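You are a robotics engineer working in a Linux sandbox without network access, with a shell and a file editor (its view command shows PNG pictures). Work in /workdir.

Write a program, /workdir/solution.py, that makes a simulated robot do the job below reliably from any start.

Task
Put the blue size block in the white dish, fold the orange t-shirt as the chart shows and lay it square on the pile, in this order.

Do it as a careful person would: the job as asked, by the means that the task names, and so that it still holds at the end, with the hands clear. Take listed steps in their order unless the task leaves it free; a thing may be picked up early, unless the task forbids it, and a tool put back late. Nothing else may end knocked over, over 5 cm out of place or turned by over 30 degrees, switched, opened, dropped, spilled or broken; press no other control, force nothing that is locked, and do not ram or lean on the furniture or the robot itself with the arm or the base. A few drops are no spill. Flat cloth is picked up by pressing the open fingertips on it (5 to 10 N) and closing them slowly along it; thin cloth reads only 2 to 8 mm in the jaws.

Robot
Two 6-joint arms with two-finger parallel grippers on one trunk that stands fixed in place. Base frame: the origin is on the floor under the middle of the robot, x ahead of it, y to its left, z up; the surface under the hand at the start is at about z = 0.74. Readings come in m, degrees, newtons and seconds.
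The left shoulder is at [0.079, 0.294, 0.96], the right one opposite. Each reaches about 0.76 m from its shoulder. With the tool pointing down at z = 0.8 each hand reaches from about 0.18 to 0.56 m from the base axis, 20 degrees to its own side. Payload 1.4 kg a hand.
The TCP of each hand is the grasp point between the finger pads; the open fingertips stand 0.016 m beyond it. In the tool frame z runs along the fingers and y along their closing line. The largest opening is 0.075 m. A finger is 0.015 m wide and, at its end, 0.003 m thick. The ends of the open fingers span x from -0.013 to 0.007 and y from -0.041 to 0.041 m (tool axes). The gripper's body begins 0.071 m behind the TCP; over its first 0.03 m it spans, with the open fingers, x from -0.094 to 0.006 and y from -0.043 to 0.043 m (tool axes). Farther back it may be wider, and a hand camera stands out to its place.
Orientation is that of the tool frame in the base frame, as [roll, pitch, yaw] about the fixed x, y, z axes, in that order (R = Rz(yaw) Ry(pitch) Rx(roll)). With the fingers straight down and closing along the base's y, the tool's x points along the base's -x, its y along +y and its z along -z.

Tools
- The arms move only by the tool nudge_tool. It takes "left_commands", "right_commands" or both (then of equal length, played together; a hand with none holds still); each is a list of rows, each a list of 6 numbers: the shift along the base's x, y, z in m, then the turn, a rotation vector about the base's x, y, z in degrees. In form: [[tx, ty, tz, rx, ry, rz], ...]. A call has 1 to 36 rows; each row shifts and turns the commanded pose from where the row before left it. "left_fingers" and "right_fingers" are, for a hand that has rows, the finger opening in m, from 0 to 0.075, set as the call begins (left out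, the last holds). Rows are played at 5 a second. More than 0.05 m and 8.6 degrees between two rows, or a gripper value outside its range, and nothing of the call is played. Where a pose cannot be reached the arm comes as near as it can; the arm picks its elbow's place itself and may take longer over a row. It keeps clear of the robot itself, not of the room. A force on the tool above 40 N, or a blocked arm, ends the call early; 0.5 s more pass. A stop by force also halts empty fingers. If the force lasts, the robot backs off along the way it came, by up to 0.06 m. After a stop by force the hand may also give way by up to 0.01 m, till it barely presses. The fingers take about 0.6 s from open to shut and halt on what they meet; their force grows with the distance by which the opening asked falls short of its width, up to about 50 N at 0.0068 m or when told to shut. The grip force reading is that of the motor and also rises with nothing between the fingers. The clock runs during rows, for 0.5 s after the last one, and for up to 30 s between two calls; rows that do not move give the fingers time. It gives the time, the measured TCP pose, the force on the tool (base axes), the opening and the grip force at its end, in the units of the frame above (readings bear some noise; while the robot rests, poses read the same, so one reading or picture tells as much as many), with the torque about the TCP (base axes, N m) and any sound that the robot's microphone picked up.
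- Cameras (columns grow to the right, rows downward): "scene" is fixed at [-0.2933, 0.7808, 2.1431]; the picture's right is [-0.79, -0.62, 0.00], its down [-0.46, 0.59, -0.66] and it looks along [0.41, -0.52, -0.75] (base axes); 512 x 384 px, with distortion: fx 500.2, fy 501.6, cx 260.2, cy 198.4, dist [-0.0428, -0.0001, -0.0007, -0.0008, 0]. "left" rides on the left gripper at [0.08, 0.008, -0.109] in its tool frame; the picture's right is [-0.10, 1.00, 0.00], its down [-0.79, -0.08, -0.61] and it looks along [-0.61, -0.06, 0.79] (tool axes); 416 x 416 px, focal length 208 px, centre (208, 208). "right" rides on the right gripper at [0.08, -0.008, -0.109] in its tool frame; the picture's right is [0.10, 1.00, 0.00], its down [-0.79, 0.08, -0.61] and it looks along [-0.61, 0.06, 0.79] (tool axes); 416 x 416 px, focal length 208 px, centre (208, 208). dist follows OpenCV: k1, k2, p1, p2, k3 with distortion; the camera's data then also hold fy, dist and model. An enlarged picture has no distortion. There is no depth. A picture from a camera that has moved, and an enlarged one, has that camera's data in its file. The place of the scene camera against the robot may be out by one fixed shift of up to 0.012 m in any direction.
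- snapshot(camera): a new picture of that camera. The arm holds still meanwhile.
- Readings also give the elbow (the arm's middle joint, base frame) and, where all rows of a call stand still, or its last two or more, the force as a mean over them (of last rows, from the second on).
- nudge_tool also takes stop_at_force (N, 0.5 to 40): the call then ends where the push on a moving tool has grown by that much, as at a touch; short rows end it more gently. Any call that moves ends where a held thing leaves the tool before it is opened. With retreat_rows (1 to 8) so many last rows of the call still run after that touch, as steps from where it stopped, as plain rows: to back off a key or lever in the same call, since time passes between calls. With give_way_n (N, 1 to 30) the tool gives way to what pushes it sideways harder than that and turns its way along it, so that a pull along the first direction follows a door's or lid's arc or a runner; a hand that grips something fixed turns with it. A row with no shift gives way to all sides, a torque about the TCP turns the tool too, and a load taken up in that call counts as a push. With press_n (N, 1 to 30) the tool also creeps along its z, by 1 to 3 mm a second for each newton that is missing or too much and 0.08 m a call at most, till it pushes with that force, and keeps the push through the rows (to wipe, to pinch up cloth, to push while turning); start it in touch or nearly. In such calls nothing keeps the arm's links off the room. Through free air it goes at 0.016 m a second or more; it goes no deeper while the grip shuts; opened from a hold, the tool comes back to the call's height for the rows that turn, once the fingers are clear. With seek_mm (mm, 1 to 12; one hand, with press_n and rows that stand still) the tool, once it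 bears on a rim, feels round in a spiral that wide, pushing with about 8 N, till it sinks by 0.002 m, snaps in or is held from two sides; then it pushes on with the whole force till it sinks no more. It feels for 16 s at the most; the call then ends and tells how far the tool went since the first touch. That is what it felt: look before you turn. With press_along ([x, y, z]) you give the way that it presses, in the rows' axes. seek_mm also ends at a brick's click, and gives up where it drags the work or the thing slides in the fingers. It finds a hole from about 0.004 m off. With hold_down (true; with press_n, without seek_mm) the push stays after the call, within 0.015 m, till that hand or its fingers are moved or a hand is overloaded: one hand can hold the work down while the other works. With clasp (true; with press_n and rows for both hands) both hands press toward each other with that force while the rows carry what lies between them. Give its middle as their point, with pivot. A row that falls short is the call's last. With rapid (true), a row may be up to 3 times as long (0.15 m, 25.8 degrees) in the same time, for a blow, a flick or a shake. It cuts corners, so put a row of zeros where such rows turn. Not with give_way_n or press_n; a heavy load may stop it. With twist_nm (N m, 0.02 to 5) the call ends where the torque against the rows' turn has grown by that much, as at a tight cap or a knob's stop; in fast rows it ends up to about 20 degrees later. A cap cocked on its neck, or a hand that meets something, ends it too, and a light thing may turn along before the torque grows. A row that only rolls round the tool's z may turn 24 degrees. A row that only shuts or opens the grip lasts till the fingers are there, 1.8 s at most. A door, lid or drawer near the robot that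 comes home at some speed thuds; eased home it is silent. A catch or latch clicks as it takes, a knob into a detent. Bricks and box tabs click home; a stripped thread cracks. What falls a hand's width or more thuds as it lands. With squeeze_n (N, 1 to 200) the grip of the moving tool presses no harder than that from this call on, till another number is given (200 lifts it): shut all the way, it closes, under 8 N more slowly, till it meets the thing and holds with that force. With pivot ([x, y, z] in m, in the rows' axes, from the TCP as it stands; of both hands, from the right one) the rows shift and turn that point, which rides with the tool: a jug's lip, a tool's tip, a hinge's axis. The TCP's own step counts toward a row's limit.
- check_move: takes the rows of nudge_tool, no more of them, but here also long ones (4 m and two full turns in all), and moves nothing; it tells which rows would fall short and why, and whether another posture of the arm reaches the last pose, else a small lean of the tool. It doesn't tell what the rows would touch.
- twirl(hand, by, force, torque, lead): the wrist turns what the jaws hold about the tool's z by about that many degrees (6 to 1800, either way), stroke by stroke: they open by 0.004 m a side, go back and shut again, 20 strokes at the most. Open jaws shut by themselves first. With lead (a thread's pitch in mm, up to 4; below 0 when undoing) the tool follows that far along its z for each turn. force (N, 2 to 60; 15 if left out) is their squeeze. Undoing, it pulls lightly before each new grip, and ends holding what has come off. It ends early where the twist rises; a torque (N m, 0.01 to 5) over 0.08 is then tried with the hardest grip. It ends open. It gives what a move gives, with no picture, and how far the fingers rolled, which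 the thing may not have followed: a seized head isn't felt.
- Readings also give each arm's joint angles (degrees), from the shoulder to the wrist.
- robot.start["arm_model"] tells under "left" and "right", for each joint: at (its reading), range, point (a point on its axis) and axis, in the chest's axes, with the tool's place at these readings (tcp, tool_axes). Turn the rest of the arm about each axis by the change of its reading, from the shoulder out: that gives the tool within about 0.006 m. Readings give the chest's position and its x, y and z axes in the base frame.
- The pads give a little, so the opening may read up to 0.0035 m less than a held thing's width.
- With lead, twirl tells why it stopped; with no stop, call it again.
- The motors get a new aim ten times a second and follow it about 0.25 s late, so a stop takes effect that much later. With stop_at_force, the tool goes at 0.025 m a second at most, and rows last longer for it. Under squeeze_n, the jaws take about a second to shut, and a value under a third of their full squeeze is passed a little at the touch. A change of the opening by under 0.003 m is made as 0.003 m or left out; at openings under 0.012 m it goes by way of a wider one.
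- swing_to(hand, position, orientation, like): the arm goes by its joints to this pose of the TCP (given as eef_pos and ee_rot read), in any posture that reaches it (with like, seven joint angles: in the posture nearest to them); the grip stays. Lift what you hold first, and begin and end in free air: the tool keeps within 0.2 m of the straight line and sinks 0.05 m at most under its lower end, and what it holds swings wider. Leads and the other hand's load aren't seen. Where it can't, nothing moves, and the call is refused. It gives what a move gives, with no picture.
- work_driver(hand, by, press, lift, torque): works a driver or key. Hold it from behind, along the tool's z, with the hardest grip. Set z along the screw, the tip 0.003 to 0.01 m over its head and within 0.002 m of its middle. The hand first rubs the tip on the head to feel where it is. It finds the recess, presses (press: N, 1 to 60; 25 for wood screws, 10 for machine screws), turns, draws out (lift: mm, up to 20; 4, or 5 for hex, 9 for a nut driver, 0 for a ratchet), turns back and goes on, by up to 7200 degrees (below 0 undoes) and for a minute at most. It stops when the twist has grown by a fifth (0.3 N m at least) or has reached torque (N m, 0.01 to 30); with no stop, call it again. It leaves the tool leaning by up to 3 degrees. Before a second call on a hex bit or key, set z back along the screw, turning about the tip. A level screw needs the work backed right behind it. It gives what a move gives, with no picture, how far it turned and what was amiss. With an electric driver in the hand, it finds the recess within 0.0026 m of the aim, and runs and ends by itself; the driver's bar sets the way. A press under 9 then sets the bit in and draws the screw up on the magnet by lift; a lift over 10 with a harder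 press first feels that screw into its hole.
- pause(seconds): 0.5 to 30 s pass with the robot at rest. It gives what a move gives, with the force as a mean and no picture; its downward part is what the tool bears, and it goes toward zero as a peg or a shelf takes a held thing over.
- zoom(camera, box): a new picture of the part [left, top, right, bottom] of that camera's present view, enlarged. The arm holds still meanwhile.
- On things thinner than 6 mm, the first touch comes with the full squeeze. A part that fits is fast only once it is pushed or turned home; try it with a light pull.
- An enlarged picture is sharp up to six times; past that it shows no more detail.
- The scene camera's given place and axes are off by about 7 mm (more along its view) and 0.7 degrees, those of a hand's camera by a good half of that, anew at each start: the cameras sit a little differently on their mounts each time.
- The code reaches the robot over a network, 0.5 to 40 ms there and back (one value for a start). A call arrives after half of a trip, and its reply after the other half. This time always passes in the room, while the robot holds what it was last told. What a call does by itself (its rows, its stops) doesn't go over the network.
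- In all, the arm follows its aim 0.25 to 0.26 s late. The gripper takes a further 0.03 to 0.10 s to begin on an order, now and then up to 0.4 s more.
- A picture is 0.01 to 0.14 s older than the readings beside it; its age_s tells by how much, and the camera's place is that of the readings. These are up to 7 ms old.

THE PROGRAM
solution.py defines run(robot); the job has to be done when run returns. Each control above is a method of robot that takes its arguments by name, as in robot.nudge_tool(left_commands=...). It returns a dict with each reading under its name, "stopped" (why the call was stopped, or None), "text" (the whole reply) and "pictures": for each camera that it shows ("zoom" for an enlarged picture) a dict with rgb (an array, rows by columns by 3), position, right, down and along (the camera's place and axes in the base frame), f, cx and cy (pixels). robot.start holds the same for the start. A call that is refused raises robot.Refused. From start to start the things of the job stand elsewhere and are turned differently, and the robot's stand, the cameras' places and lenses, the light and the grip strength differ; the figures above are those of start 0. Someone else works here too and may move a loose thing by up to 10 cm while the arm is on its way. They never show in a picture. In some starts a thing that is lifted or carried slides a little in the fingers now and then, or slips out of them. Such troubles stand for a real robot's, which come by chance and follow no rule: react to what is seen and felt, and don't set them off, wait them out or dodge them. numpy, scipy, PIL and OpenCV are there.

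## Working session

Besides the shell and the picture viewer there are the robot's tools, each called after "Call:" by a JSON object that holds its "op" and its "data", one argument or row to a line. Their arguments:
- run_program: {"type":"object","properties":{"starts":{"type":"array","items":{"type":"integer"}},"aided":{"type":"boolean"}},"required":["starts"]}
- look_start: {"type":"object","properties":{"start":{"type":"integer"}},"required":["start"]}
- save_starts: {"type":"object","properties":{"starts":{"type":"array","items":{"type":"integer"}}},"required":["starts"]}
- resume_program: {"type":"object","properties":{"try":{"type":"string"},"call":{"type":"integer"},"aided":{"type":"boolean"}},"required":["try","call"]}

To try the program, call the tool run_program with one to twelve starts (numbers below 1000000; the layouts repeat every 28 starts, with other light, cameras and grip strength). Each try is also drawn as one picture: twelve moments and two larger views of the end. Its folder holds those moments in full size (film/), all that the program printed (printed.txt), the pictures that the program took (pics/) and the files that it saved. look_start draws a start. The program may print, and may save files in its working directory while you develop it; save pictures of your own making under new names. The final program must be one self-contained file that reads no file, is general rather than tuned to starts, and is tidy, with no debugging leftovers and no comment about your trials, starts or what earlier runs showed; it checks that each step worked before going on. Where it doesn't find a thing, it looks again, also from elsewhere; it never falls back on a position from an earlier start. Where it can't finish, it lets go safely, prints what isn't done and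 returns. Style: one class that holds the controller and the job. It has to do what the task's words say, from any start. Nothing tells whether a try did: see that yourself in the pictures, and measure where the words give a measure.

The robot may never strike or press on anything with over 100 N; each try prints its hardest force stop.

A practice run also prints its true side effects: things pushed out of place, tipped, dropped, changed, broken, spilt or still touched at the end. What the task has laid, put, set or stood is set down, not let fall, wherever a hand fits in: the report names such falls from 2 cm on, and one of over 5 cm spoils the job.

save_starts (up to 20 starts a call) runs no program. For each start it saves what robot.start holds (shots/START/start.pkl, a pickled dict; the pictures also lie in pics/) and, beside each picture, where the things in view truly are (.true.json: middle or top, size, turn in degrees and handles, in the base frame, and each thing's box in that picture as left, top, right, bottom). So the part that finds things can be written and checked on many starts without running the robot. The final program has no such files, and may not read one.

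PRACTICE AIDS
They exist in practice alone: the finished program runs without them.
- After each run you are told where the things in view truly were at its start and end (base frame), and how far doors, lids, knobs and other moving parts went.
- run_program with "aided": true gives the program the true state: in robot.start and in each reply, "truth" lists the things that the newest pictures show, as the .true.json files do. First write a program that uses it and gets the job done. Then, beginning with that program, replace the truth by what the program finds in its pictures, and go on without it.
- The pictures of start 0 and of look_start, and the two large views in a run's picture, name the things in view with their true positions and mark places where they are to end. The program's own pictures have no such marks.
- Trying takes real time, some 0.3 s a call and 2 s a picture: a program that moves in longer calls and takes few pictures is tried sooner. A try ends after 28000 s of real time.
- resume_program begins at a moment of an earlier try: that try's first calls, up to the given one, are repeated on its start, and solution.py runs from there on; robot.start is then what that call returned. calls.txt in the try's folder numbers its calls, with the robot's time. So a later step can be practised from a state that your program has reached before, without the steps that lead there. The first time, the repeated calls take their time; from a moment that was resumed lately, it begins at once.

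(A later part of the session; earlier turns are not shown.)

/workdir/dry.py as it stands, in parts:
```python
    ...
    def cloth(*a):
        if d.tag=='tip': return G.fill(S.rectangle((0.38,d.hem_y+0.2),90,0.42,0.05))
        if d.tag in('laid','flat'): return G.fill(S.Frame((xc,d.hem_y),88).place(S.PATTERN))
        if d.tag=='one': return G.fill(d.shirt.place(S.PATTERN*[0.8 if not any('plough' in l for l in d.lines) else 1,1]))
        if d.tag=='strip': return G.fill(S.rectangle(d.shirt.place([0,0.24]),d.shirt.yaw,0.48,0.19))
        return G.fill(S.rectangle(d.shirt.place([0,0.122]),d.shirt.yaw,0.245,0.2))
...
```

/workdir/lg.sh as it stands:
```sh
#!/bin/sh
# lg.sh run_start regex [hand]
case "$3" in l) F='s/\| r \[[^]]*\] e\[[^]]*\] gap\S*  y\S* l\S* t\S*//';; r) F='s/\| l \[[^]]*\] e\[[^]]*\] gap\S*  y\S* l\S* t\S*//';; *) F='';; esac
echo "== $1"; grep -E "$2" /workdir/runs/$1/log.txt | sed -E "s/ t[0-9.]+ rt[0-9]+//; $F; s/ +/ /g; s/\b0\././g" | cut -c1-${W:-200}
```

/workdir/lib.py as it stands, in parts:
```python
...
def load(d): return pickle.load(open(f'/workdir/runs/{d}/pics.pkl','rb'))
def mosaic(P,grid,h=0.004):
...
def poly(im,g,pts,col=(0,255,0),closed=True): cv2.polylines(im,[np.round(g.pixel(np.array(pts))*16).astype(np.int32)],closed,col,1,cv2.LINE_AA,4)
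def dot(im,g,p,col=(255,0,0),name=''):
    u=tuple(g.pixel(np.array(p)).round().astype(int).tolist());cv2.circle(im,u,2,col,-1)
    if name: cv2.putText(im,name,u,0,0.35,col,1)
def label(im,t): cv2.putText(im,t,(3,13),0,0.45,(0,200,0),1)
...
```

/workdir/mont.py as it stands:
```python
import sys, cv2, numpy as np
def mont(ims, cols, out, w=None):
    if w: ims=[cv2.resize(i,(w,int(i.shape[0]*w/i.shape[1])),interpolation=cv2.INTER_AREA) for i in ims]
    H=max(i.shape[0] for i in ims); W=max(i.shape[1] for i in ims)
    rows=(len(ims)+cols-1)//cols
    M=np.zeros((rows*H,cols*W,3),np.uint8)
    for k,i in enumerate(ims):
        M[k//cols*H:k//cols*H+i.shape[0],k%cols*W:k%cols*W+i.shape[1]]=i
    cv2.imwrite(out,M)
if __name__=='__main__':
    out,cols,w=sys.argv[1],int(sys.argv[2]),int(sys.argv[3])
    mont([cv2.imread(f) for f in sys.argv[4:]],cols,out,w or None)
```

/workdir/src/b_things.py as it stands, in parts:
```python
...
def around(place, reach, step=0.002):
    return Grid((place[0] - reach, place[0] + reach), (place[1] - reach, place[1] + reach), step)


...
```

```bash
cd /workdir && sed -i "s/        if d.tag=='tip': return/        if not hasattr(d,'shirt'): return/" dry.py && python3 dry.py 9 5 18 0 2 2>&1 | cut -c1-170
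```

```text
9 11.804858922958374 192.00000000000006
5 9.720703125 192.20000000000002
#70 t161.4 pile | l [0.32 0.4  1.01]  y-0 l3 t1 | r [ 0.313 -0.154  1.03 ]  y-0 l7 t4  CL n12 -2/45/12
18 13.480079412460327 193.2
#78 t177.4 packet | l [0.446 0.108 1.04 ]  y-57 l19 t4 | r [0.299 0.135 1.04 ]  y-2 l21 t26  CL n13 -16/12/12
0 13.921223878860474 195.60000000000002
#26 t51.4 shake | l [0.38  0.03  1.335]  y11 l55 t-67 | r [ 0.25  -0.28   0.985]  y30 l0 t-0  CL n31 269/30/2
#78 t180.4 packet | l [0.447 0.108 1.04 ]  y-55 l31 t-2 | r [0.299 0.135 1.04 ]  y35 l40 t-5  CL n22 -2/12/14
2 12.42068362236023 194.20000000000002
```

Call:
{"op": "run_program", "data": {
  "starts": [0,2,3,4,5,6,7,18],
  "aided": true
}}

```text
start 0: the program ran to its end; ended at 149 s after 69 calls; force stops 0; side effects: club tee is still touched; picture: runs/027_start0/film.png
truly, at the start (base frame, m): blue size block middle [0.284, -0.052, 0.791], turned -78.0 degrees; white dish top [0.57, -0.211, 0.744], turned -86.0 degrees; orange t-shirt middle [0.4, 0.198, 0.762], its own corners (two of the hem, then the upper outer ends) [[0.355, 0.185, 0.746], [0.371, 0.196, 0.741], [0.457, 0.143, 0.741], [0.287, 0.295, 0.743]], the middle of its top edge [0.463, 0.262, 0.742], 21% lying open; folded orange t-shirt middle [0.319, -0.051, 0.771], turned -83.0 degrees; folded orange t-shirt middle [0.331, -0.041, 0.75], turned -85.0 degrees; white dish middle [0.57, -0.211, 0.751], turned -86.0 degrees; folding chart middle [0.741, -0.091, 0.873], turned -92.0 degrees
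truly, at the end (base frame, m): blue size block middle [0.566, -0.207, 0.754], turned -88.0 degrees; white dish top [0.57, -0.211, 0.744], turned -86.0 degrees; orange t-shirt middle [0.484, 0.36, 0.746], its own corners (two of the hem, then the upper outer ends) [[0.611, 0.174, 0.764], [0.323, 0.153, 0.746], [0.23, 0.439, 0.742], [0.684, 0.515, 0.753]], the middle of its top edge [0.477, 0.572, 0.744], 82% lying open; folded orange t-shirt middle [0.331, -0.041, 0.75], turned -85.0 degrees; folded orange t-shirt middle [0.319, -0.051, 0.771], turned -83.0 degrees; folding chart middle [0.741, -0.091, 0.873], turned -92.0 degrees; white dish middle [0.57, -0.211, 0.751], turned -86.0 degrees
<run_path>.Trouble: a move with the shirt was stopped: out of reach

start 2: the program ran to its end; ended at 267 s after 141 calls; force stops 0; side effects: none; picture: runs/027_start2/film.png
truly, at the start (base frame, m): blue size block middle [0.42, -0.168, 0.791], turned -93.0 degrees; white dish top [0.694, -0.183, 0.744], turned -83.0 degrees; orange t-shirt middle [0.589, 0.2, 0.762], its own corners (two of the hem, then the upper outer ends) [[0.545, 0.216, 0.746], [0.565, 0.216, 0.741], [0.603, 0.121, 0.741], [0.555, 0.345, 0.743]], the middle of its top edge [0.678, 0.215, 0.742], 21% lying open; folded orange t-shirt middle [0.454, -0.176, 0.771], turned -97.0 degrees; folded orange t-shirt middle [0.463, -0.18, 0.75], turned -100.0 degrees; white dish middle [0.694, -0.183, 0.751], turned -83.0 degrees
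truly, at the end (base frame, m): blue size block middle [0.69, -0.173, 0.754], turned -69.0 degrees; white dish top [0.695, -0.185, 0.744], turned -83.0 degrees; orange t-shirt middle [0.412, 0.215, 0.753], its own corners (two of the hem, then the upper outer ends) [[0.372, 0.015, 0.781], [0.423, 0.115, 0.763], [0.362, 0.297, 0.76], [0.413, 0.289, 0.78]], the middle of its top edge [0.479, 0.42, 0.742], 36% lying open; folded orange t-shirt middle [0.454, -0.176, 0.771], turned -97.0 degrees; folded orange t-shirt middle [0.463, -0.18, 0.75], turned -100.0 degrees; white dish middle [0.695, -0.185, 0.751], turned -83.0 degrees; folding chart middle [0.874, -0.131, 0.873], turned -95.0 degrees
<run_path>.Trouble: the shirt could not be pinched

start 3: the program ran to its end; ended at 252 s after 129 calls; force stops 0; side effects: none; picture: runs/027_start3/film.png
truly, at the start (base frame, m): blue size block middle [0.323, -0.114, 0.791], turned -70.0 degrees; white dish top [0.587, -0.16, 0.744], turned -79.0 degrees; orange t-shirt middle [0.353, 0.189, 0.762], its own corners (two of the hem, then the upper outer ends) [[0.307, 0.199, 0.746], [0.327, 0.201, 0.741], [0.376, 0.112, 0.741], [0.301, 0.328, 0.743]], the middle of its top edge [0.439, 0.214, 0.742], 21% lying open; folded orange t-shirt middle [0.357, -0.109, 0.771], turned -75.0 degrees; folded orange t-shirt middle [0.367, -0.096, 0.75], turned -78.0 degrees; white dish middle [0.587, -0.16, 0.751], turned -79.0 degrees
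truly, at the end (base frame, m): blue size block middle [0.584, -0.158, 0.754], turned -81.0 degrees; white dish top [0.587, -0.16, 0.744], turned -79.0 degrees; orange t-shirt middle [0.43, 0.289, 0.753], its own corners (two of the hem, then the upper outer ends) [[0.333, 0.119, 0.742], [0.421, 0.122, 0.774], [0.466, 0.381, 0.749], [0.375, 0.404, 0.768]], the middle of its top edge [0.425, 0.511, 0.742], 35% lying open; folded orange t-shirt middle [0.357, -0.109, 0.771], turned -75.0 degrees; folded orange t-shirt middle [0.367, -0.096, 0.75], turned -78.0 degrees; white dish middle [0.587, -0.16, 0.751], turned -79.0 degrees; folding chart middle [0.765, -0.099, 0.873], turned -90.0 degrees
<run_path>.Trouble: the shirt could not be pinched

start 4: the program ran to its end; ended at 172 s after 82 calls; force stops 1, the hardest at 52 N; side effects: club tee is still touched; picture: runs/027_start4/film.png
truly, at the start (base frame, m): blue size block middle [0.293, -0.258, 0.791], turned -72.0 degrees; white dish top [0.56, -0.222, 0.744], turned -91.0 degrees; orange t-shirt middle [0.365, 0.081, 0.762], its own corners (two of the hem, then the upper outer ends) [[0.321, 0.098, 0.746], [0.341, 0.097, 0.741], [0.378, 0.002, 0.741], [0.332, 0.226, 0.743]], the middle of its top edge [0.454, 0.095, 0.742], 21% lying open; folded orange t-shirt middle [0.327, -0.253, 0.771], turned -77.0 degrees; folded orange t-shirt middle [0.338, -0.24, 0.75], turned -79.0 degrees; white dish middle [0.56, -0.222, 0.751], turned -91.0 degrees; folding chart middle [0.733, -0.221, 0.873], turned -93.0 degrees
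truly, at the end (base frame, m): blue size block middle [0.558, -0.224, 0.754], turned -90.0 degrees; white dish top [0.56, -0.222, 0.744], turned -91.0 degrees; orange t-shirt middle [0.472, 0.136, 0.755], its own corners (two of the hem, then the upper outer ends) [[0.523, 0.065, 0.767], [0.347, 0.037, 0.777], [0.419, 0.08, 0.772], [0.538, 0.37, 0.749]], the middle of its top edge [0.43, 0.197, 0.749], 32% lying open; folded orange t-shirt middle [0.338, -0.24, 0.75], turned -79.0 degrees; white dish middle [0.56, -0.222, 0.751], turned -91.0 degrees; yellow cloth middle [0.378, 0.617, 0.757], its own corners [[0.458, 0.696, 0.743], [0.441, 0.656, 0.743], [0.288, 0.563, 0.743], [0.302, 0.702, 0.743]], 36% lying open; folding chart middle [0.733, -0.221, 0.873], turned -93.0 degrees
<run_path>.Trouble: a move with the shirt was stopped: stopped in row 19 (left hand): the force on the tool passed its limit at 52 N (the readings are

start 5: the program ran to its end; ended at 260 s after 130 calls; force stops 1, the hardest at 40 N; side effects: none; picture: runs/027_start5/film.png
truly, at the start (base frame, m): blue size block middle [0.279, -0.148, 0.791], turned -89.0 degrees; white dish top [0.54, -0.167, 0.744], turned -98.0 degrees; orange t-shirt middle [0.307, 0.169, 0.762], its own corners (two of the hem, then the upper outer ends) [[0.26, 0.161, 0.746], [0.278, 0.171, 0.741], [0.358, 0.107, 0.741], [0.206, 0.278, 0.743]], the middle of its top edge [0.376, 0.226, 0.742], 21% lying open; folded orange t-shirt middle [0.313, -0.154, 0.771], turned -94.0 degrees; folded orange t-shirt middle [0.323, -0.154, 0.75], turned -96.0 degrees; white dish middle [0.54, -0.167, 0.751], turned -98.0 degrees
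truly, at the end (base frame, m): blue size block middle [0.54, -0.165, 0.754], turned -99.0 degrees; white dish top [0.54, -0.167, 0.744], turned -98.0 degrees; orange t-shirt middle [0.433, 0.225, 0.753], its own corners (two of the hem, then the upper outer ends) [[0.367, 0.099, 0.742], [0.442, 0.057, 0.764], [0.463, 0.324, 0.758], [0.366, 0.339, 0.762]], the middle of its top edge [0.413, 0.427, 0.742], 35% lying open; folded orange t-shirt middle [0.317, -0.166, 0.75], turned -97.0 degrees; folding chart middle [0.737, -0.007, 0.873], turned -92.0 degrees; white dish middle [0.54, -0.167, 0.751], turned -98.0 degrees; folded orange t-shirt middle [0.299, -0.187, 0.771], turned -96.0 degrees
<run_path>.Trouble: the shirt could not be pinched

start 6: the program ran to its end; ended at 282 s after 157 calls; force stops 0; side effects: none; picture: runs/027_start6/film.png
truly, at the start (base frame, m): blue size block middle [0.356, -0.117, 0.791], turned -87.0 degrees; white dish top [0.623, -0.213, 0.744], turned -68.0 degrees; orange t-shirt middle [0.477, 0.188, 0.762], its own corners (two of the hem, then the upper outer ends) [[0.43, 0.191, 0.746], [0.449, 0.196, 0.741], [0.511, 0.116, 0.741], [0.404, 0.317, 0.743]], the middle of its top edge [0.558, 0.226, 0.742], 21% lying open; folded orange t-shirt middle [0.39, -0.121, 0.771], turned -92.0 degrees; folded orange t-shirt middle [0.399, -0.12, 0.75], turned -95.0 degrees
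truly, at the end (base frame, m): blue size block middle [0.622, -0.211, 0.754], turned -73.0 degrees; white dish top [0.623, -0.213, 0.744], turned -68.0 degrees; orange t-shirt middle [0.438, -0.119, 0.788], its own corners (two of the hem, then the upper outer ends) [[0.343, -0.047, 0.783], [0.335, -0.158, 0.799], [0.501, -0.179, 0.784], [0.518, -0.088, 0.776]], the middle of its top edge [0.555, -0.061, 0.742], 35% lying open; folded orange t-shirt middle [0.39, -0.124, 0.771], turned -93.0 degrees; folded orange t-shirt middle [0.399, -0.123, 0.75], turned -95.0 degrees; white dish middle [0.623, -0.213, 0.751], turned -68.0 degrees; yellow cloth middle [0.478, 0.719, 0.757], its own corners [[0.558, 0.797, 0.743], [0.541, 0.756, 0.743], [0.386, 0.663, 0.743], [0.402, 0.802, 0.743]], 35% lying open

start 7: the program ran to its end; ended at 253 s after 129 calls; force stops 0; side effects: none; picture: runs/027_start7/film.png
truly, at the start (base frame, m): blue size block middle [0.348, -0.192, 0.791], turned -85.0 degrees; white dish top [0.622, -0.335, 0.744], turned -112.0 degrees; orange t-shirt middle [0.416, 0.055, 0.762], its own corners (two of the hem, then the upper outer ends) [[0.369, 0.053, 0.746], [0.387, 0.06, 0.741], [0.457, -0.014, 0.741], [0.33, 0.176, 0.744]], the middle of its top edge [0.492, 0.101, 0.742], 21% lying open; folded orange t-shirt middle [0.383, -0.195, 0.771], turned -90.0 degrees; folded orange t-shirt middle [0.392, -0.191, 0.75], turned -92.0 degrees
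truly, at the end (base frame, m): blue size block middle [0.602, -0.322, 0.754], turned -111.0 degrees; orange t-shirt middle [0.418, 0.192, 0.752], its own corners (two of the hem, then the upper outer ends) [[0.339, -0.017, 0.744], [0.423, 0.002, 0.763], [0.454, 0.291, 0.756], [0.377, 0.318, 0.77]], the middle of its top edge [0.428, 0.406, 0.742], 36% lying open; folded orange t-shirt middle [0.383, -0.195, 0.771], turned -90.0 degrees; folded orange t-shirt middle [0.392, -0.191, 0.75], turned -92.0 degrees; white dish middle [0.621, -0.334, 0.751], turned -111.0 degrees; folding chart middle [0.827, -0.228, 0.873], turned -95.0 degrees
<run_path>.Trouble: the shirt could not be pinched

start 18: the program ran to its end; ended at 248 s after 126 calls; force stops 0; side effects: club tee is still touched; picture: runs/027_start18/film.png
truly, at the start (base frame, m): blue size block middle [0.427, -0.051, 0.791], turned -102.0 degrees; white dish top [0.7, -0.203, 0.744], turned -91.0 degrees; orange t-shirt middle [0.532, 0.275, 0.762], its own corners (two of the hem, then the upper outer ends) [[0.488, 0.257, 0.746], [0.504, 0.269, 0.741], [0.595, 0.225, 0.741], [0.409, 0.358, 0.743]], the middle of its top edge [0.587, 0.345, 0.742], 21% lying open; folded orange t-shirt middle [0.459, -0.064, 0.771], turned -106.0 degrees; folded orange t-shirt middle [0.469, -0.064, 0.75], turned -109.0 degrees
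truly, at the end (base frame, m): blue size block middle [0.698, -0.198, 0.754], turned -90.0 degrees; white dish top [0.7, -0.203, 0.744], turned -91.0 degrees; orange t-shirt middle [0.35, 0.136, 0.851], its own corners (two of the hem, then the upper outer ends) [[0.408, 0.147, 0.747], [0.368, 0.157, 0.745], [0.318, 0.133, 0.83], [0.298, 0.149, 0.826]], the middle of its top edge [0.356, 0.168, 0.742], 10% lying open; folded orange t-shirt middle [0.459, -0.064, 0.771], turned -106.0 degrees; folded orange t-shirt middle [0.469, -0.064, 0.75], turned -109.0 degrees
<run_path>.Trouble: a move with the shirt was stopped: out of reach
```

```bash
cd /workdir && python3 t3.py v/a.png 0.002 5 027:laid,flat,one,strip
```

```text
(no output)
```

View /workdir/v/a.png

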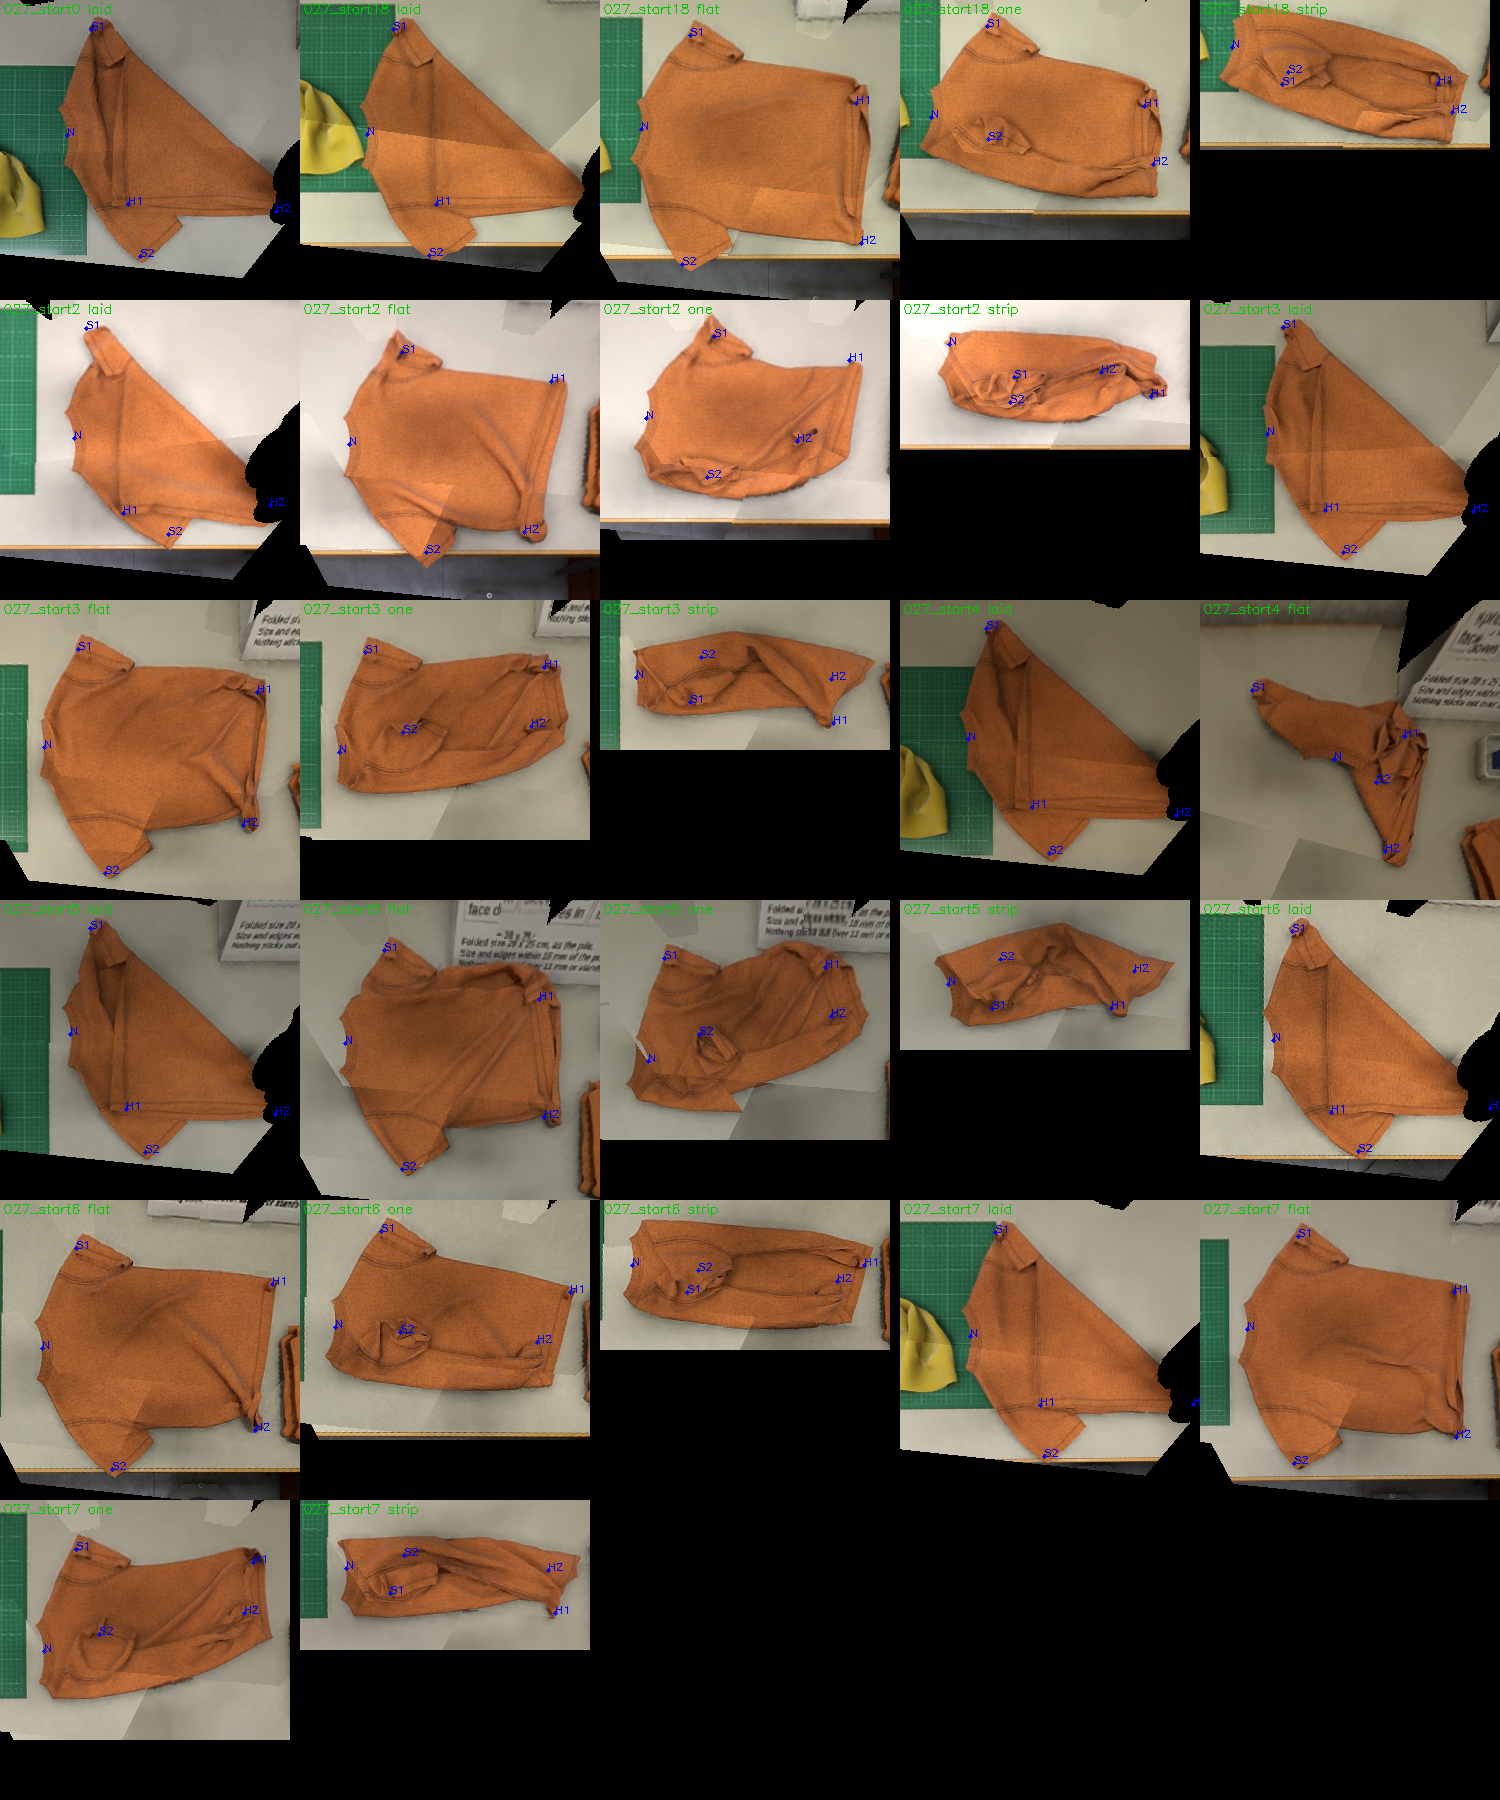

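```bash
cd /workdir && for s in 7 3 6; do W=200 ./lg.sh 027_start$s "( near | far |^shirt|(flat|one|strip) truth)" | sed -E 's/ e\[[^]]*\]//g' | head -16; done
```

```text
== 027_start7
 flat truth [[.594, -.005, .762], [.305, -.008, .745], [.252, .316, .744], [.707, .308, .756], [.52, .409, .743]] .84
shirt [ .474 -.053] 85.8642806560052 area .152064
#78 near | l [.266 .312 .741] gap34.7 y-94 l-0 t0 | r [.323 .002 .744] gap35.0 y85 l0 t-0 
#79 near | l [.268 .315 .741] gap4.4 y-94 l-1 t0 | r [.323 .002 .745] gap3.4 y86 l0 t-0 
#80 near | l [.187 .341 .753] gap2.4 y-113 l39 t-60 | r [.251 .032 .752] gap3.4 y86 l-0 t0 
#81 near | l [.453 .319 .754] gap2.4 y-94 l0 t-1 | r [.382 .03 .757] gap3.4 y86 l-0 t-0 
#82 near | l [.457 .319 .842] gap30.3 y-94 l0 t-0 | r [.412 .029 .841] gap29.6 y86 l3 t-3 
 one truth [[.506, .01, .756], [.4, .019, .766], [.449, .309, .756], [.625, .326, .756], [.436, .424, .742]] .63
 one truth [[.601, -.008, .776], [.499, .01, .766], [.457, .3, .756], [.626, .346, .756], [.423, .411, .742]] .62
#97 far | l [.632 .348 .744] gap35.0 y4 l26 t-0 | r [.623 .009 .746] gap35.0 y23 l41 t-0 
#98 far | l [.633 .349 .745] gap3.1 y4 l26 t0 | r [.622 .009 .746] gap2.4 y23 l41 t-0 
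#99 far | l [.391 .321 .757] gap3.1 y5 l26 t-0 | r [.376 .017 .757] gap2.4 y24 l40 t0 
#100 far | l [.387 .32 .843] gap30.3 y5 l25 t-0 | r [.344 .017 .843] gap30.3 y24 l39 t-0 
 strip truth [[.327, .004, .751], [.416, .009, .761], [.455, .295, .756], [.377, .318, .77], [.425, .409, .742]] .35
 strip truth [[.339, -.011, .749], [.422, .003, .763], [.454, .291, .756], [.377, .318, .77], [.428, .407, .742]] .36
== 027_start3
 flat truth [[.598, .084, .753], [.333, .112, .761], [.237, .388, .742], [.684, .443, .756], [.489, .511, .745]] .83
shirt [.497 .041] 91.80778045063644 area .14958
#79 near | l [.253 .389 .743] gap34.8 y-88 l-0 t0 | r [.336 .111 .748] gap35.0 y91 l3 t-1 
#80 near | l [.253 .393 .743] gap2.4 y-88 l-1 t0 | r [.338 .111 .748] gap3.6 y92 l3 t-1 
#81 near | l [.198 .448 .753] gap2.4 y-95 l13 t-39 | r [.237 .16 .753] gap3.6 y88 l5 t4 
#82 near | l [.464 .397 .753] gap2.4 y-88 l-0 t-1 | r [.372 .145 .757] gap3.6 y92 l12 t-6 
#83 near | l [.465 .397 .842] gap30.2 y-88 l-0 t-0 | r [.403 .145 .844] gap29.5 y93 l17 t-11 
 one truth [[.497, .083, .758], [.391, .138, .769], [.459, .393, .751], [.635, .43, .756], [.451, .526, .743]] .61
 one truth [[.601, .098, .756], [.483, .124, .77], [.471, .381, .752], [.632, .457, .756], [.431, .508, .743]] .62
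#97 far | l [.641 .457 .745] gap34.8 y15 l28 t-0 | r [.623 .118 .755] gap35.0 y57 l51 t-21 
#98 far | l [.643 .457 .745] gap2.9 y15 l29 t-0 | r [.617 .114 .75 ] gap1.7 y39 l51 t-3 
#99 far | l [.391 .409 .757] gap2.6 y15 l28 t1 | r [.348 .144 .757] gap1.7 y37 l50 t-1 
#100 far | l [.384 .405 .842] gap29.8 y15 l27 t0 | r [.313 .148 .842] gap29.5 y40 l49 t0 
 strip truth [[.332, .111, .742], [.422, .122, .774], [.466, .381, .749], [.375, .403, .768], [.425, .511, .742]] .35
 strip truth [[.333, .117, .742], [.421, .122, .774], [.466, .381, .749], [.375, .403, .768], [.425, .511, .742]] .35
== 027_start6
 flat truth [[.596, .002, .763], [.304, .036, .757], [.226, .323, .741], [.668, .394, .753], [.468, .463, .742]] .85
shirt [ .488 -.006] 93.21073535617884 area .15520799999999998
#81 near | l [.247 .338 .74 ] gap35.1 y-86 l-0 t-0 | r [.319 .044 .744] gap35.1 y93 l0 t-0 
#82 near | l [.248 .342 .74 ] gap2.1 y-87 l-1 t-0 | r [.322 .044 .745] gap2.4 y93 l1 t-1 
#83 near | l [.204 .407 .752] gap1.8 y-91 l-3 t-53 | r [.235 .103 .756] gap2.4 y88 l-0 t4 
#84 near | l [.451 .364 .752] gap1.8 y-87 l0 t-0 | r [.383 .092 .759] gap2.4 y93 l3 t-2 
#85 near | l [.451 .362 .837] gap30.0 y-87 l-0 t-0 | r [.415 .088 .844] gap30.3 y94 l8 t-8 
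 one truth [[.506, .015, .763], [.408, .079, .751], [.428, .354, .758], [.63, .392, .753], [.438, .484, .742]] .65
 one truth [[.509, .013, .762], [.408, .08, .751], [.428, .354, .758], [.63, .392, .753], [.438, .484, .742]] .65
#101 far | l [.638 .381 .745] gap35.1 y8 l26 t-0 | r [.511 .032 .744] gap34.8 y36 l26 t-0 
#102 far | l [.638 .381 .746] gap2.7 y8 l27 t-0 | r [.511 .033 .744] gap2.4 y36 l26 t0 
#103 far | l [.4 .369 .755] gap2.7 y8 l25 t-0 | r [.457 .034 .752] gap2.4 y36 l25 t0 
#104 far | l [.396 .368 .841] gap29.7 y8 l25 t-0 | r [.427 .035 .841] gap30.3 y37 l25 t0 
 strip truth [[.44, .021, .757], [.408, .074, .75], [.429, .353, .756], [.386, .374, .751], [.44, .484, .742]] .49
 done truth [[.343, -.047, .783], [.335, -.158, .799], [.501, -.179, .784], [.518, -.088, .776], [.555, -.061, .742]] .35
```

```bash
cd /workdir && for s in 0 2 3 4 5 6 7 18; do W=200 ./lg.sh 027_start$s " H1 " | sed -E 's/ e\[[^]]*\]//g' | tail -3 | head -2; done; cat dev/e13.py | sed -n 1,82p | cut -c1-220 | grep -n "def fold\|def side\|half\|allow\|lands\|sweep" | head -20
```

```text
#67 H1 | l [.345 .457 .744] gap30.2 y-42 l-0 t0 | r [.343 .152 .764] gap2.1 y49 l11 t2 
#68 H1 | l [.345 .457 .745] gap2.5 y-42 l-0 t0 | r [.345 .152 .764] gap2.1 y49 l11 t2 
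#82 H1 | l [.357 .366 .744] gap3.2 y-42 l0 t0 | r [.37 .073 .761] gap2.3 y50 l2 t0 
#83 H1 | l [.618 .008 .752] gap3.2 y-44 l34 t3 | r [.345 .013 .759] gap2.3 y49 l7 t0 
#69 H1 | l [.34 .439 .744] gap2.4 y-42 l-0 t1 | r [.345 .139 .763] gap1.9 y50 l11 t2 
#70 H1 | l [.623 .089 .754] gap2.4 y-43 l28 t5 | r [.34 .087 .759] gap1.9 y48 l13 t8 
#70 H1 | l [.343 .359 .743] gap4.2 y-42 l-0 t0 | r [.347 .064 .762] gap1.8 y50 l0 t0 
#71 H1 | l [.621 .003 .756] gap4.2 y-41 l36 t0 | r [.346 .005 .762] gap1.8 y49 l5 t-2 
#70 H1 | l [.34 .378 .743] gap3.2 y-42 l0 t0 | r [.344 .082 .762] gap1.9 y50 l1 t1 
#71 H1 | l [.615 .022 .755] gap3.4 y-43 l33 t3 | r [.344 .022 .758] gap1.9 y49 l7 t0 
#72 H1 | l [.327 .406 .742] gap3.0 y-42 l-0 t0 | r [.346 .112 .763] gap2.4 y50 l5 t1 
#73 H1 | l [.617 .05 .751] gap3.0 y-43 l26 t4 | r [.34 .052 .758] gap2.4 y48 l8 t5 
#69 H1 | l [.35 .348 .743] gap3.4 y-42 l0 t0 | r [.347 .066 .764] gap3.1 y50 l1 t0 
#70 H1 | l [.614 .002 .753] gap3.4 y-41 l35 t1 | r [.346 .001 .757] gap3.1 y49 l5 t-2 
#69 H1 | l [.371 .449 .744] gap3.2 y-42 l-0 t0 | r [.368 .158 .765] gap2.9 y50 l16 t2 
#70 H1 | l [.618 .14 .753] gap3.2 y-44 l25 t6 | r [.344 .137 .761] gap2.9 y47 l17 t8 
9:                half=0.088+0.018*g[1]/0.38
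10:                r=g[0]-half;uu=half+r*np.cos(np.pi*t)
44:    def half(s,F,L):
49:        s.tag='halfup';Q=[s.snap('right')];s.scene();vc=F.uv(s.corners()[4])[1]+0.011
51:        s.tag='half'
80:        s.tag='hem';s.half(F,L)
```

```bash
cd /workdir && cat > t6.py <<'E'
from lib import *
ims=[]
for r in sys.argv[1].split(','):
  for d in sorted(glob.glob(f'runs/{r}_*')):
    A=load(d[5:]);P=[p for p in A if p['tag']=='tip' and p['hand']=='right'][-1:]
    if not P or d=='runs/026_start5': continue
    S=pickle.load(open(d+'/states.pkl','rb'));c=P[0]['call'];c=min(k for k in S if k>c and S[k]['state']['opening']['right']==0);pl,ax=S[c]['state']['aim']['right']
    gap=[l for l in open(d+'/log.txt') if l.startswith(f'#{c} ')][0].split('gap')[2].split()[0]
    t=P[0]['truth']['orange t-shirt'];g=around(pl[:2]+[0,0.03],0.075,0.0006)
    im=mosaic(P,g,0.008)
    for n,q in zip(['H1','H2'],t['own_corners']): dot(im,g,q,name=n+' %.0f'%((q[2]-.74)*1000))
    poly(im,g,[pl[:2]+0.0175*ax[:2,1],pl[:2]-0.0175*ax[:2,1]],closed=False);label(im,d[5:]+' '+gap);ims.append(im)
mont(ims,5,'v/a.png')
E
python3 t6.py 026,027
```

```text
(no output)
```

View /workdir/v/a.png

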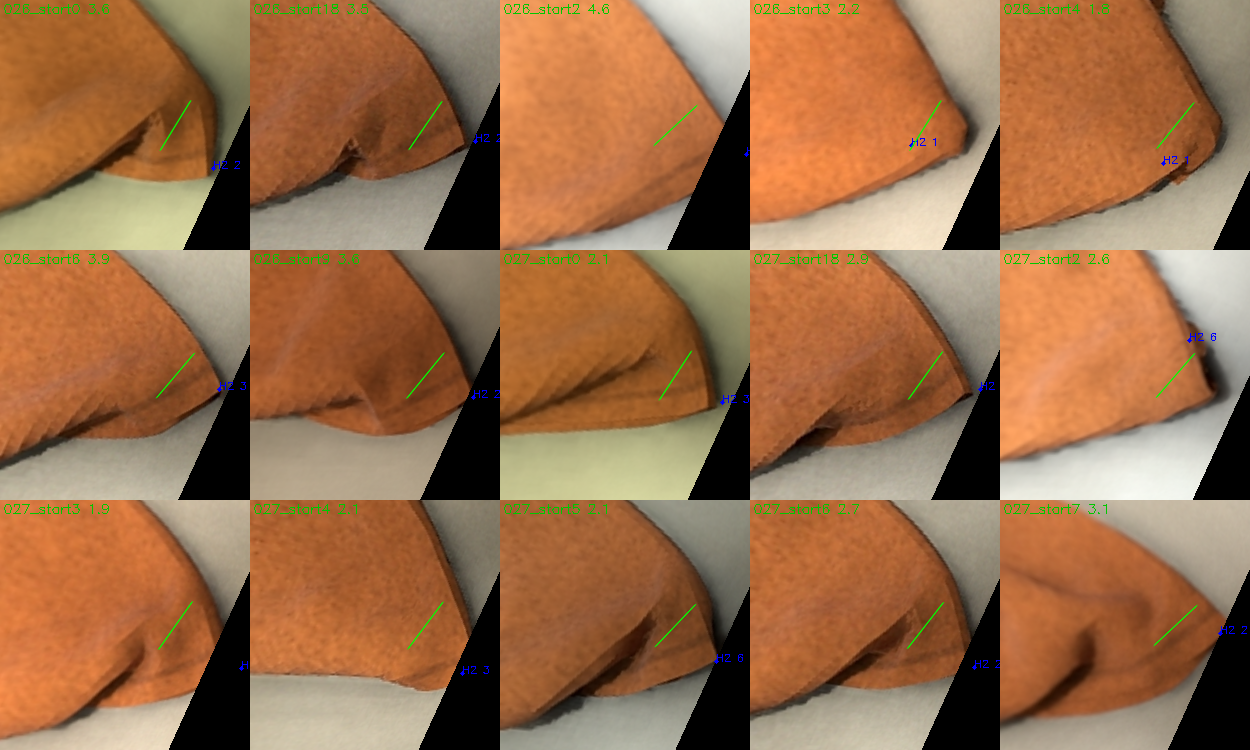

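```bash
cd /workdir && W=420 ./lg.sh 027_start0 "out of reach" ; W=420 ./lg.sh 027_start18 "out of reach";  for s in 6 18; do W=200 ./lg.sh 027_start$s "( strip | packet |^end|^collar|(packet|done) truth)" | grep -v "r \[ .2[45][0-9]* -.2[78]" | sed -E 's/ e\[[^]]*\]//g' | head -22; done; python3 t3.py v/a.png 0.0009 4 027_start6:packet 027_start18:packet 027_start6:done:0.05
```

```text
== 027_start0
#69 H1 | l [.621 .162 .757] e[0 0 0] gap2.5 y-43 l21 t5 | r [.341 .137 .759] e[0 0 0] gap2.1 y49 l14 t4 out of reach left hand out of reach, approached as far as the arm can: row 22 (row 22: the arm would meet the other arm; short by .012 m and 1.0 degrees)
<run_path>.Trouble: a move with the shirt was stopped: out of reach
== 027_start18
#126 packet | l [.414 .103 .944] e[0 0 0] gap4.5 y-66 l9 t-3 | r [.283 .151 .931] e[0 0 0] gap6.7 y-41 l2 t18 out of reach right hand out of reach, approached as far as the arm can: row 10 (row 10: the arm would meet the other arm; short by .007 m and 5.0 degrees)
<run_path>.Trouble: a move with the shirt was stopped: out of reach
== 027_start6
 strip truth [[.44, .021, .757], [.408, .074, .75], [.429, .353, .756], [.386, .374, .751], [.44, .484, .742]] .49
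#114 strip | l [.472 .033 .745] gap51.9 y13 l2 t6 | r [.338 .046 .747] gap51.6 y-22 l31 t9 
#115 strip | l [.473 .034 .744] gap4.8 y13 l2 t6 | r [.34 .047 .746] gap2.1 y-22 l32 t9 the right forearm leant on something, up to 4 N
end [.403 .024] 85.96486081572071 .4718398369266321
#116 strip | l [ .455 -.127 .925] gap3.9 y24 l14 t-21 | r [ .312 -.111 .9 ] gap2.1 y-23 l47 t7 the right forearm leant on something, up to 5 N
collar .08970270476926141 truth .23731745551163433
#120 strip | l [.471 .039 .77 ] gap3.6 y14 l2 t5 | r [.335 .052 .769] gap2.1 y-24 l30 t8 
#121 strip | l [.476 .097 .853] gap19.8 y-8 l6 t-13 | r [.338 .107 .856] gap20.1 y-19 l31 t20 
 packet truth [[.449, .095, .792], [.398, .012, .777], [.439, .107, .757], [.401, .13, .75], [.462, .237, .742]] .31
#138 packet | l [ .488 -.006 .779] gap47.4 y-54 l7 t6 | r [.356 .037 .757] gap48.0 y-1 l29 t15 
#139 packet | l [ .488 -.005 .764] gap4.2 y-54 l7 t6 | r [.354 .035 .759] gap6.3 y-1 l29 t14 
end [ .413 -.01 ] 78.4349841746982 .25944214960550194
#140 packet | l [.495 .034 1.031] gap4.2 y-58 l28 t8 | r [.353 .061 1.036] gap6.0 y1 l38 t18 
#141 packet | l [ .541 -.064 1.038] gap3.9 y33 l18 t-38 | r [ .525 -.205 1.041] gap6.0 y54 l19 t-14 
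#142 packet | l [ .347 -.054 .803] gap3.9 y31 l-3 t-5 | r [ .334 -.19 .805] gap5.7 y55 l5 t1 
#143 packet | l [ .331 -.045 .887] gap30.0 y31 l-3 t-3 | r [ .319 -.196 .889] gap29.7 y54 l3 t2 
 done truth [[.343, -.047, .783], [.335, -.158, .799], [.501, -.179, .784], [.518, -.088, .776], [.555, -.061, .742]] .35
== 027_start18
 strip truth [[.396, .146, .748], [.339, .117, .762], [.418, .445, .751], [.395, .457, .754], [.468, .558, .744]] .49
#99 strip | l [.421 .1 .745] gap51.8 y-39 l-5 t-0 | r [.289 .139 .752] gap51.8 y29 l15 t14 
#100 strip | l [.417 .103 .743] gap3.2 y-40 l-8 t-1 | r [.294 .137 .747] gap3.8 y30 l17 t15 
end [.351 .104] 74.65128881769856 .47614897957799673
#101 strip | l [ .365 -.085 .911] gap3.2 y-48 l13 t-2 | r [ .24 -.048 .917] gap3.8 y23 l26 t12 
collar .20829587028743998 truth .21167433203566705
#104 strip | l [.453 .225 .77 ] gap3.2 y-39 l-8 t4 | r [.326 .263 .77 ] gap3.8 y27 l24 t21 
#105 strip | l [.47 .279 .857] gap20.2 y-40 l-6 t6 | r [.336 .318 .856] gap19.8 y31 l40 t33 
 packet truth [[.426, .284, .763], [.42, .289, .744], [.355, .2, .75], [.335, .218, .749], [.407, .3, .742]] .24
#124 packet | l [.415 .078 .761] gap47.7 y-68 l-2 t1 | r [.274 .137 .748] gap47.7 y-31 l-14 t13 
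#125 packet | l [.411 .081 .755] gap4.5 y-68 l-2 t-1 | r [.276 .144 .754] gap7.0 y-33 l-15 t15 
end [.338 .089] 69.66688740826794 .2396492723438369
#126 packet | l [.414 .103 .944] gap4.5 y-66 l9 t-3 | r [.283 .151 .931] gap6.7 y-41 l2 t18 out of reach right hand out of reach, approached as far as the arm can: row 10 (row 10: th
```

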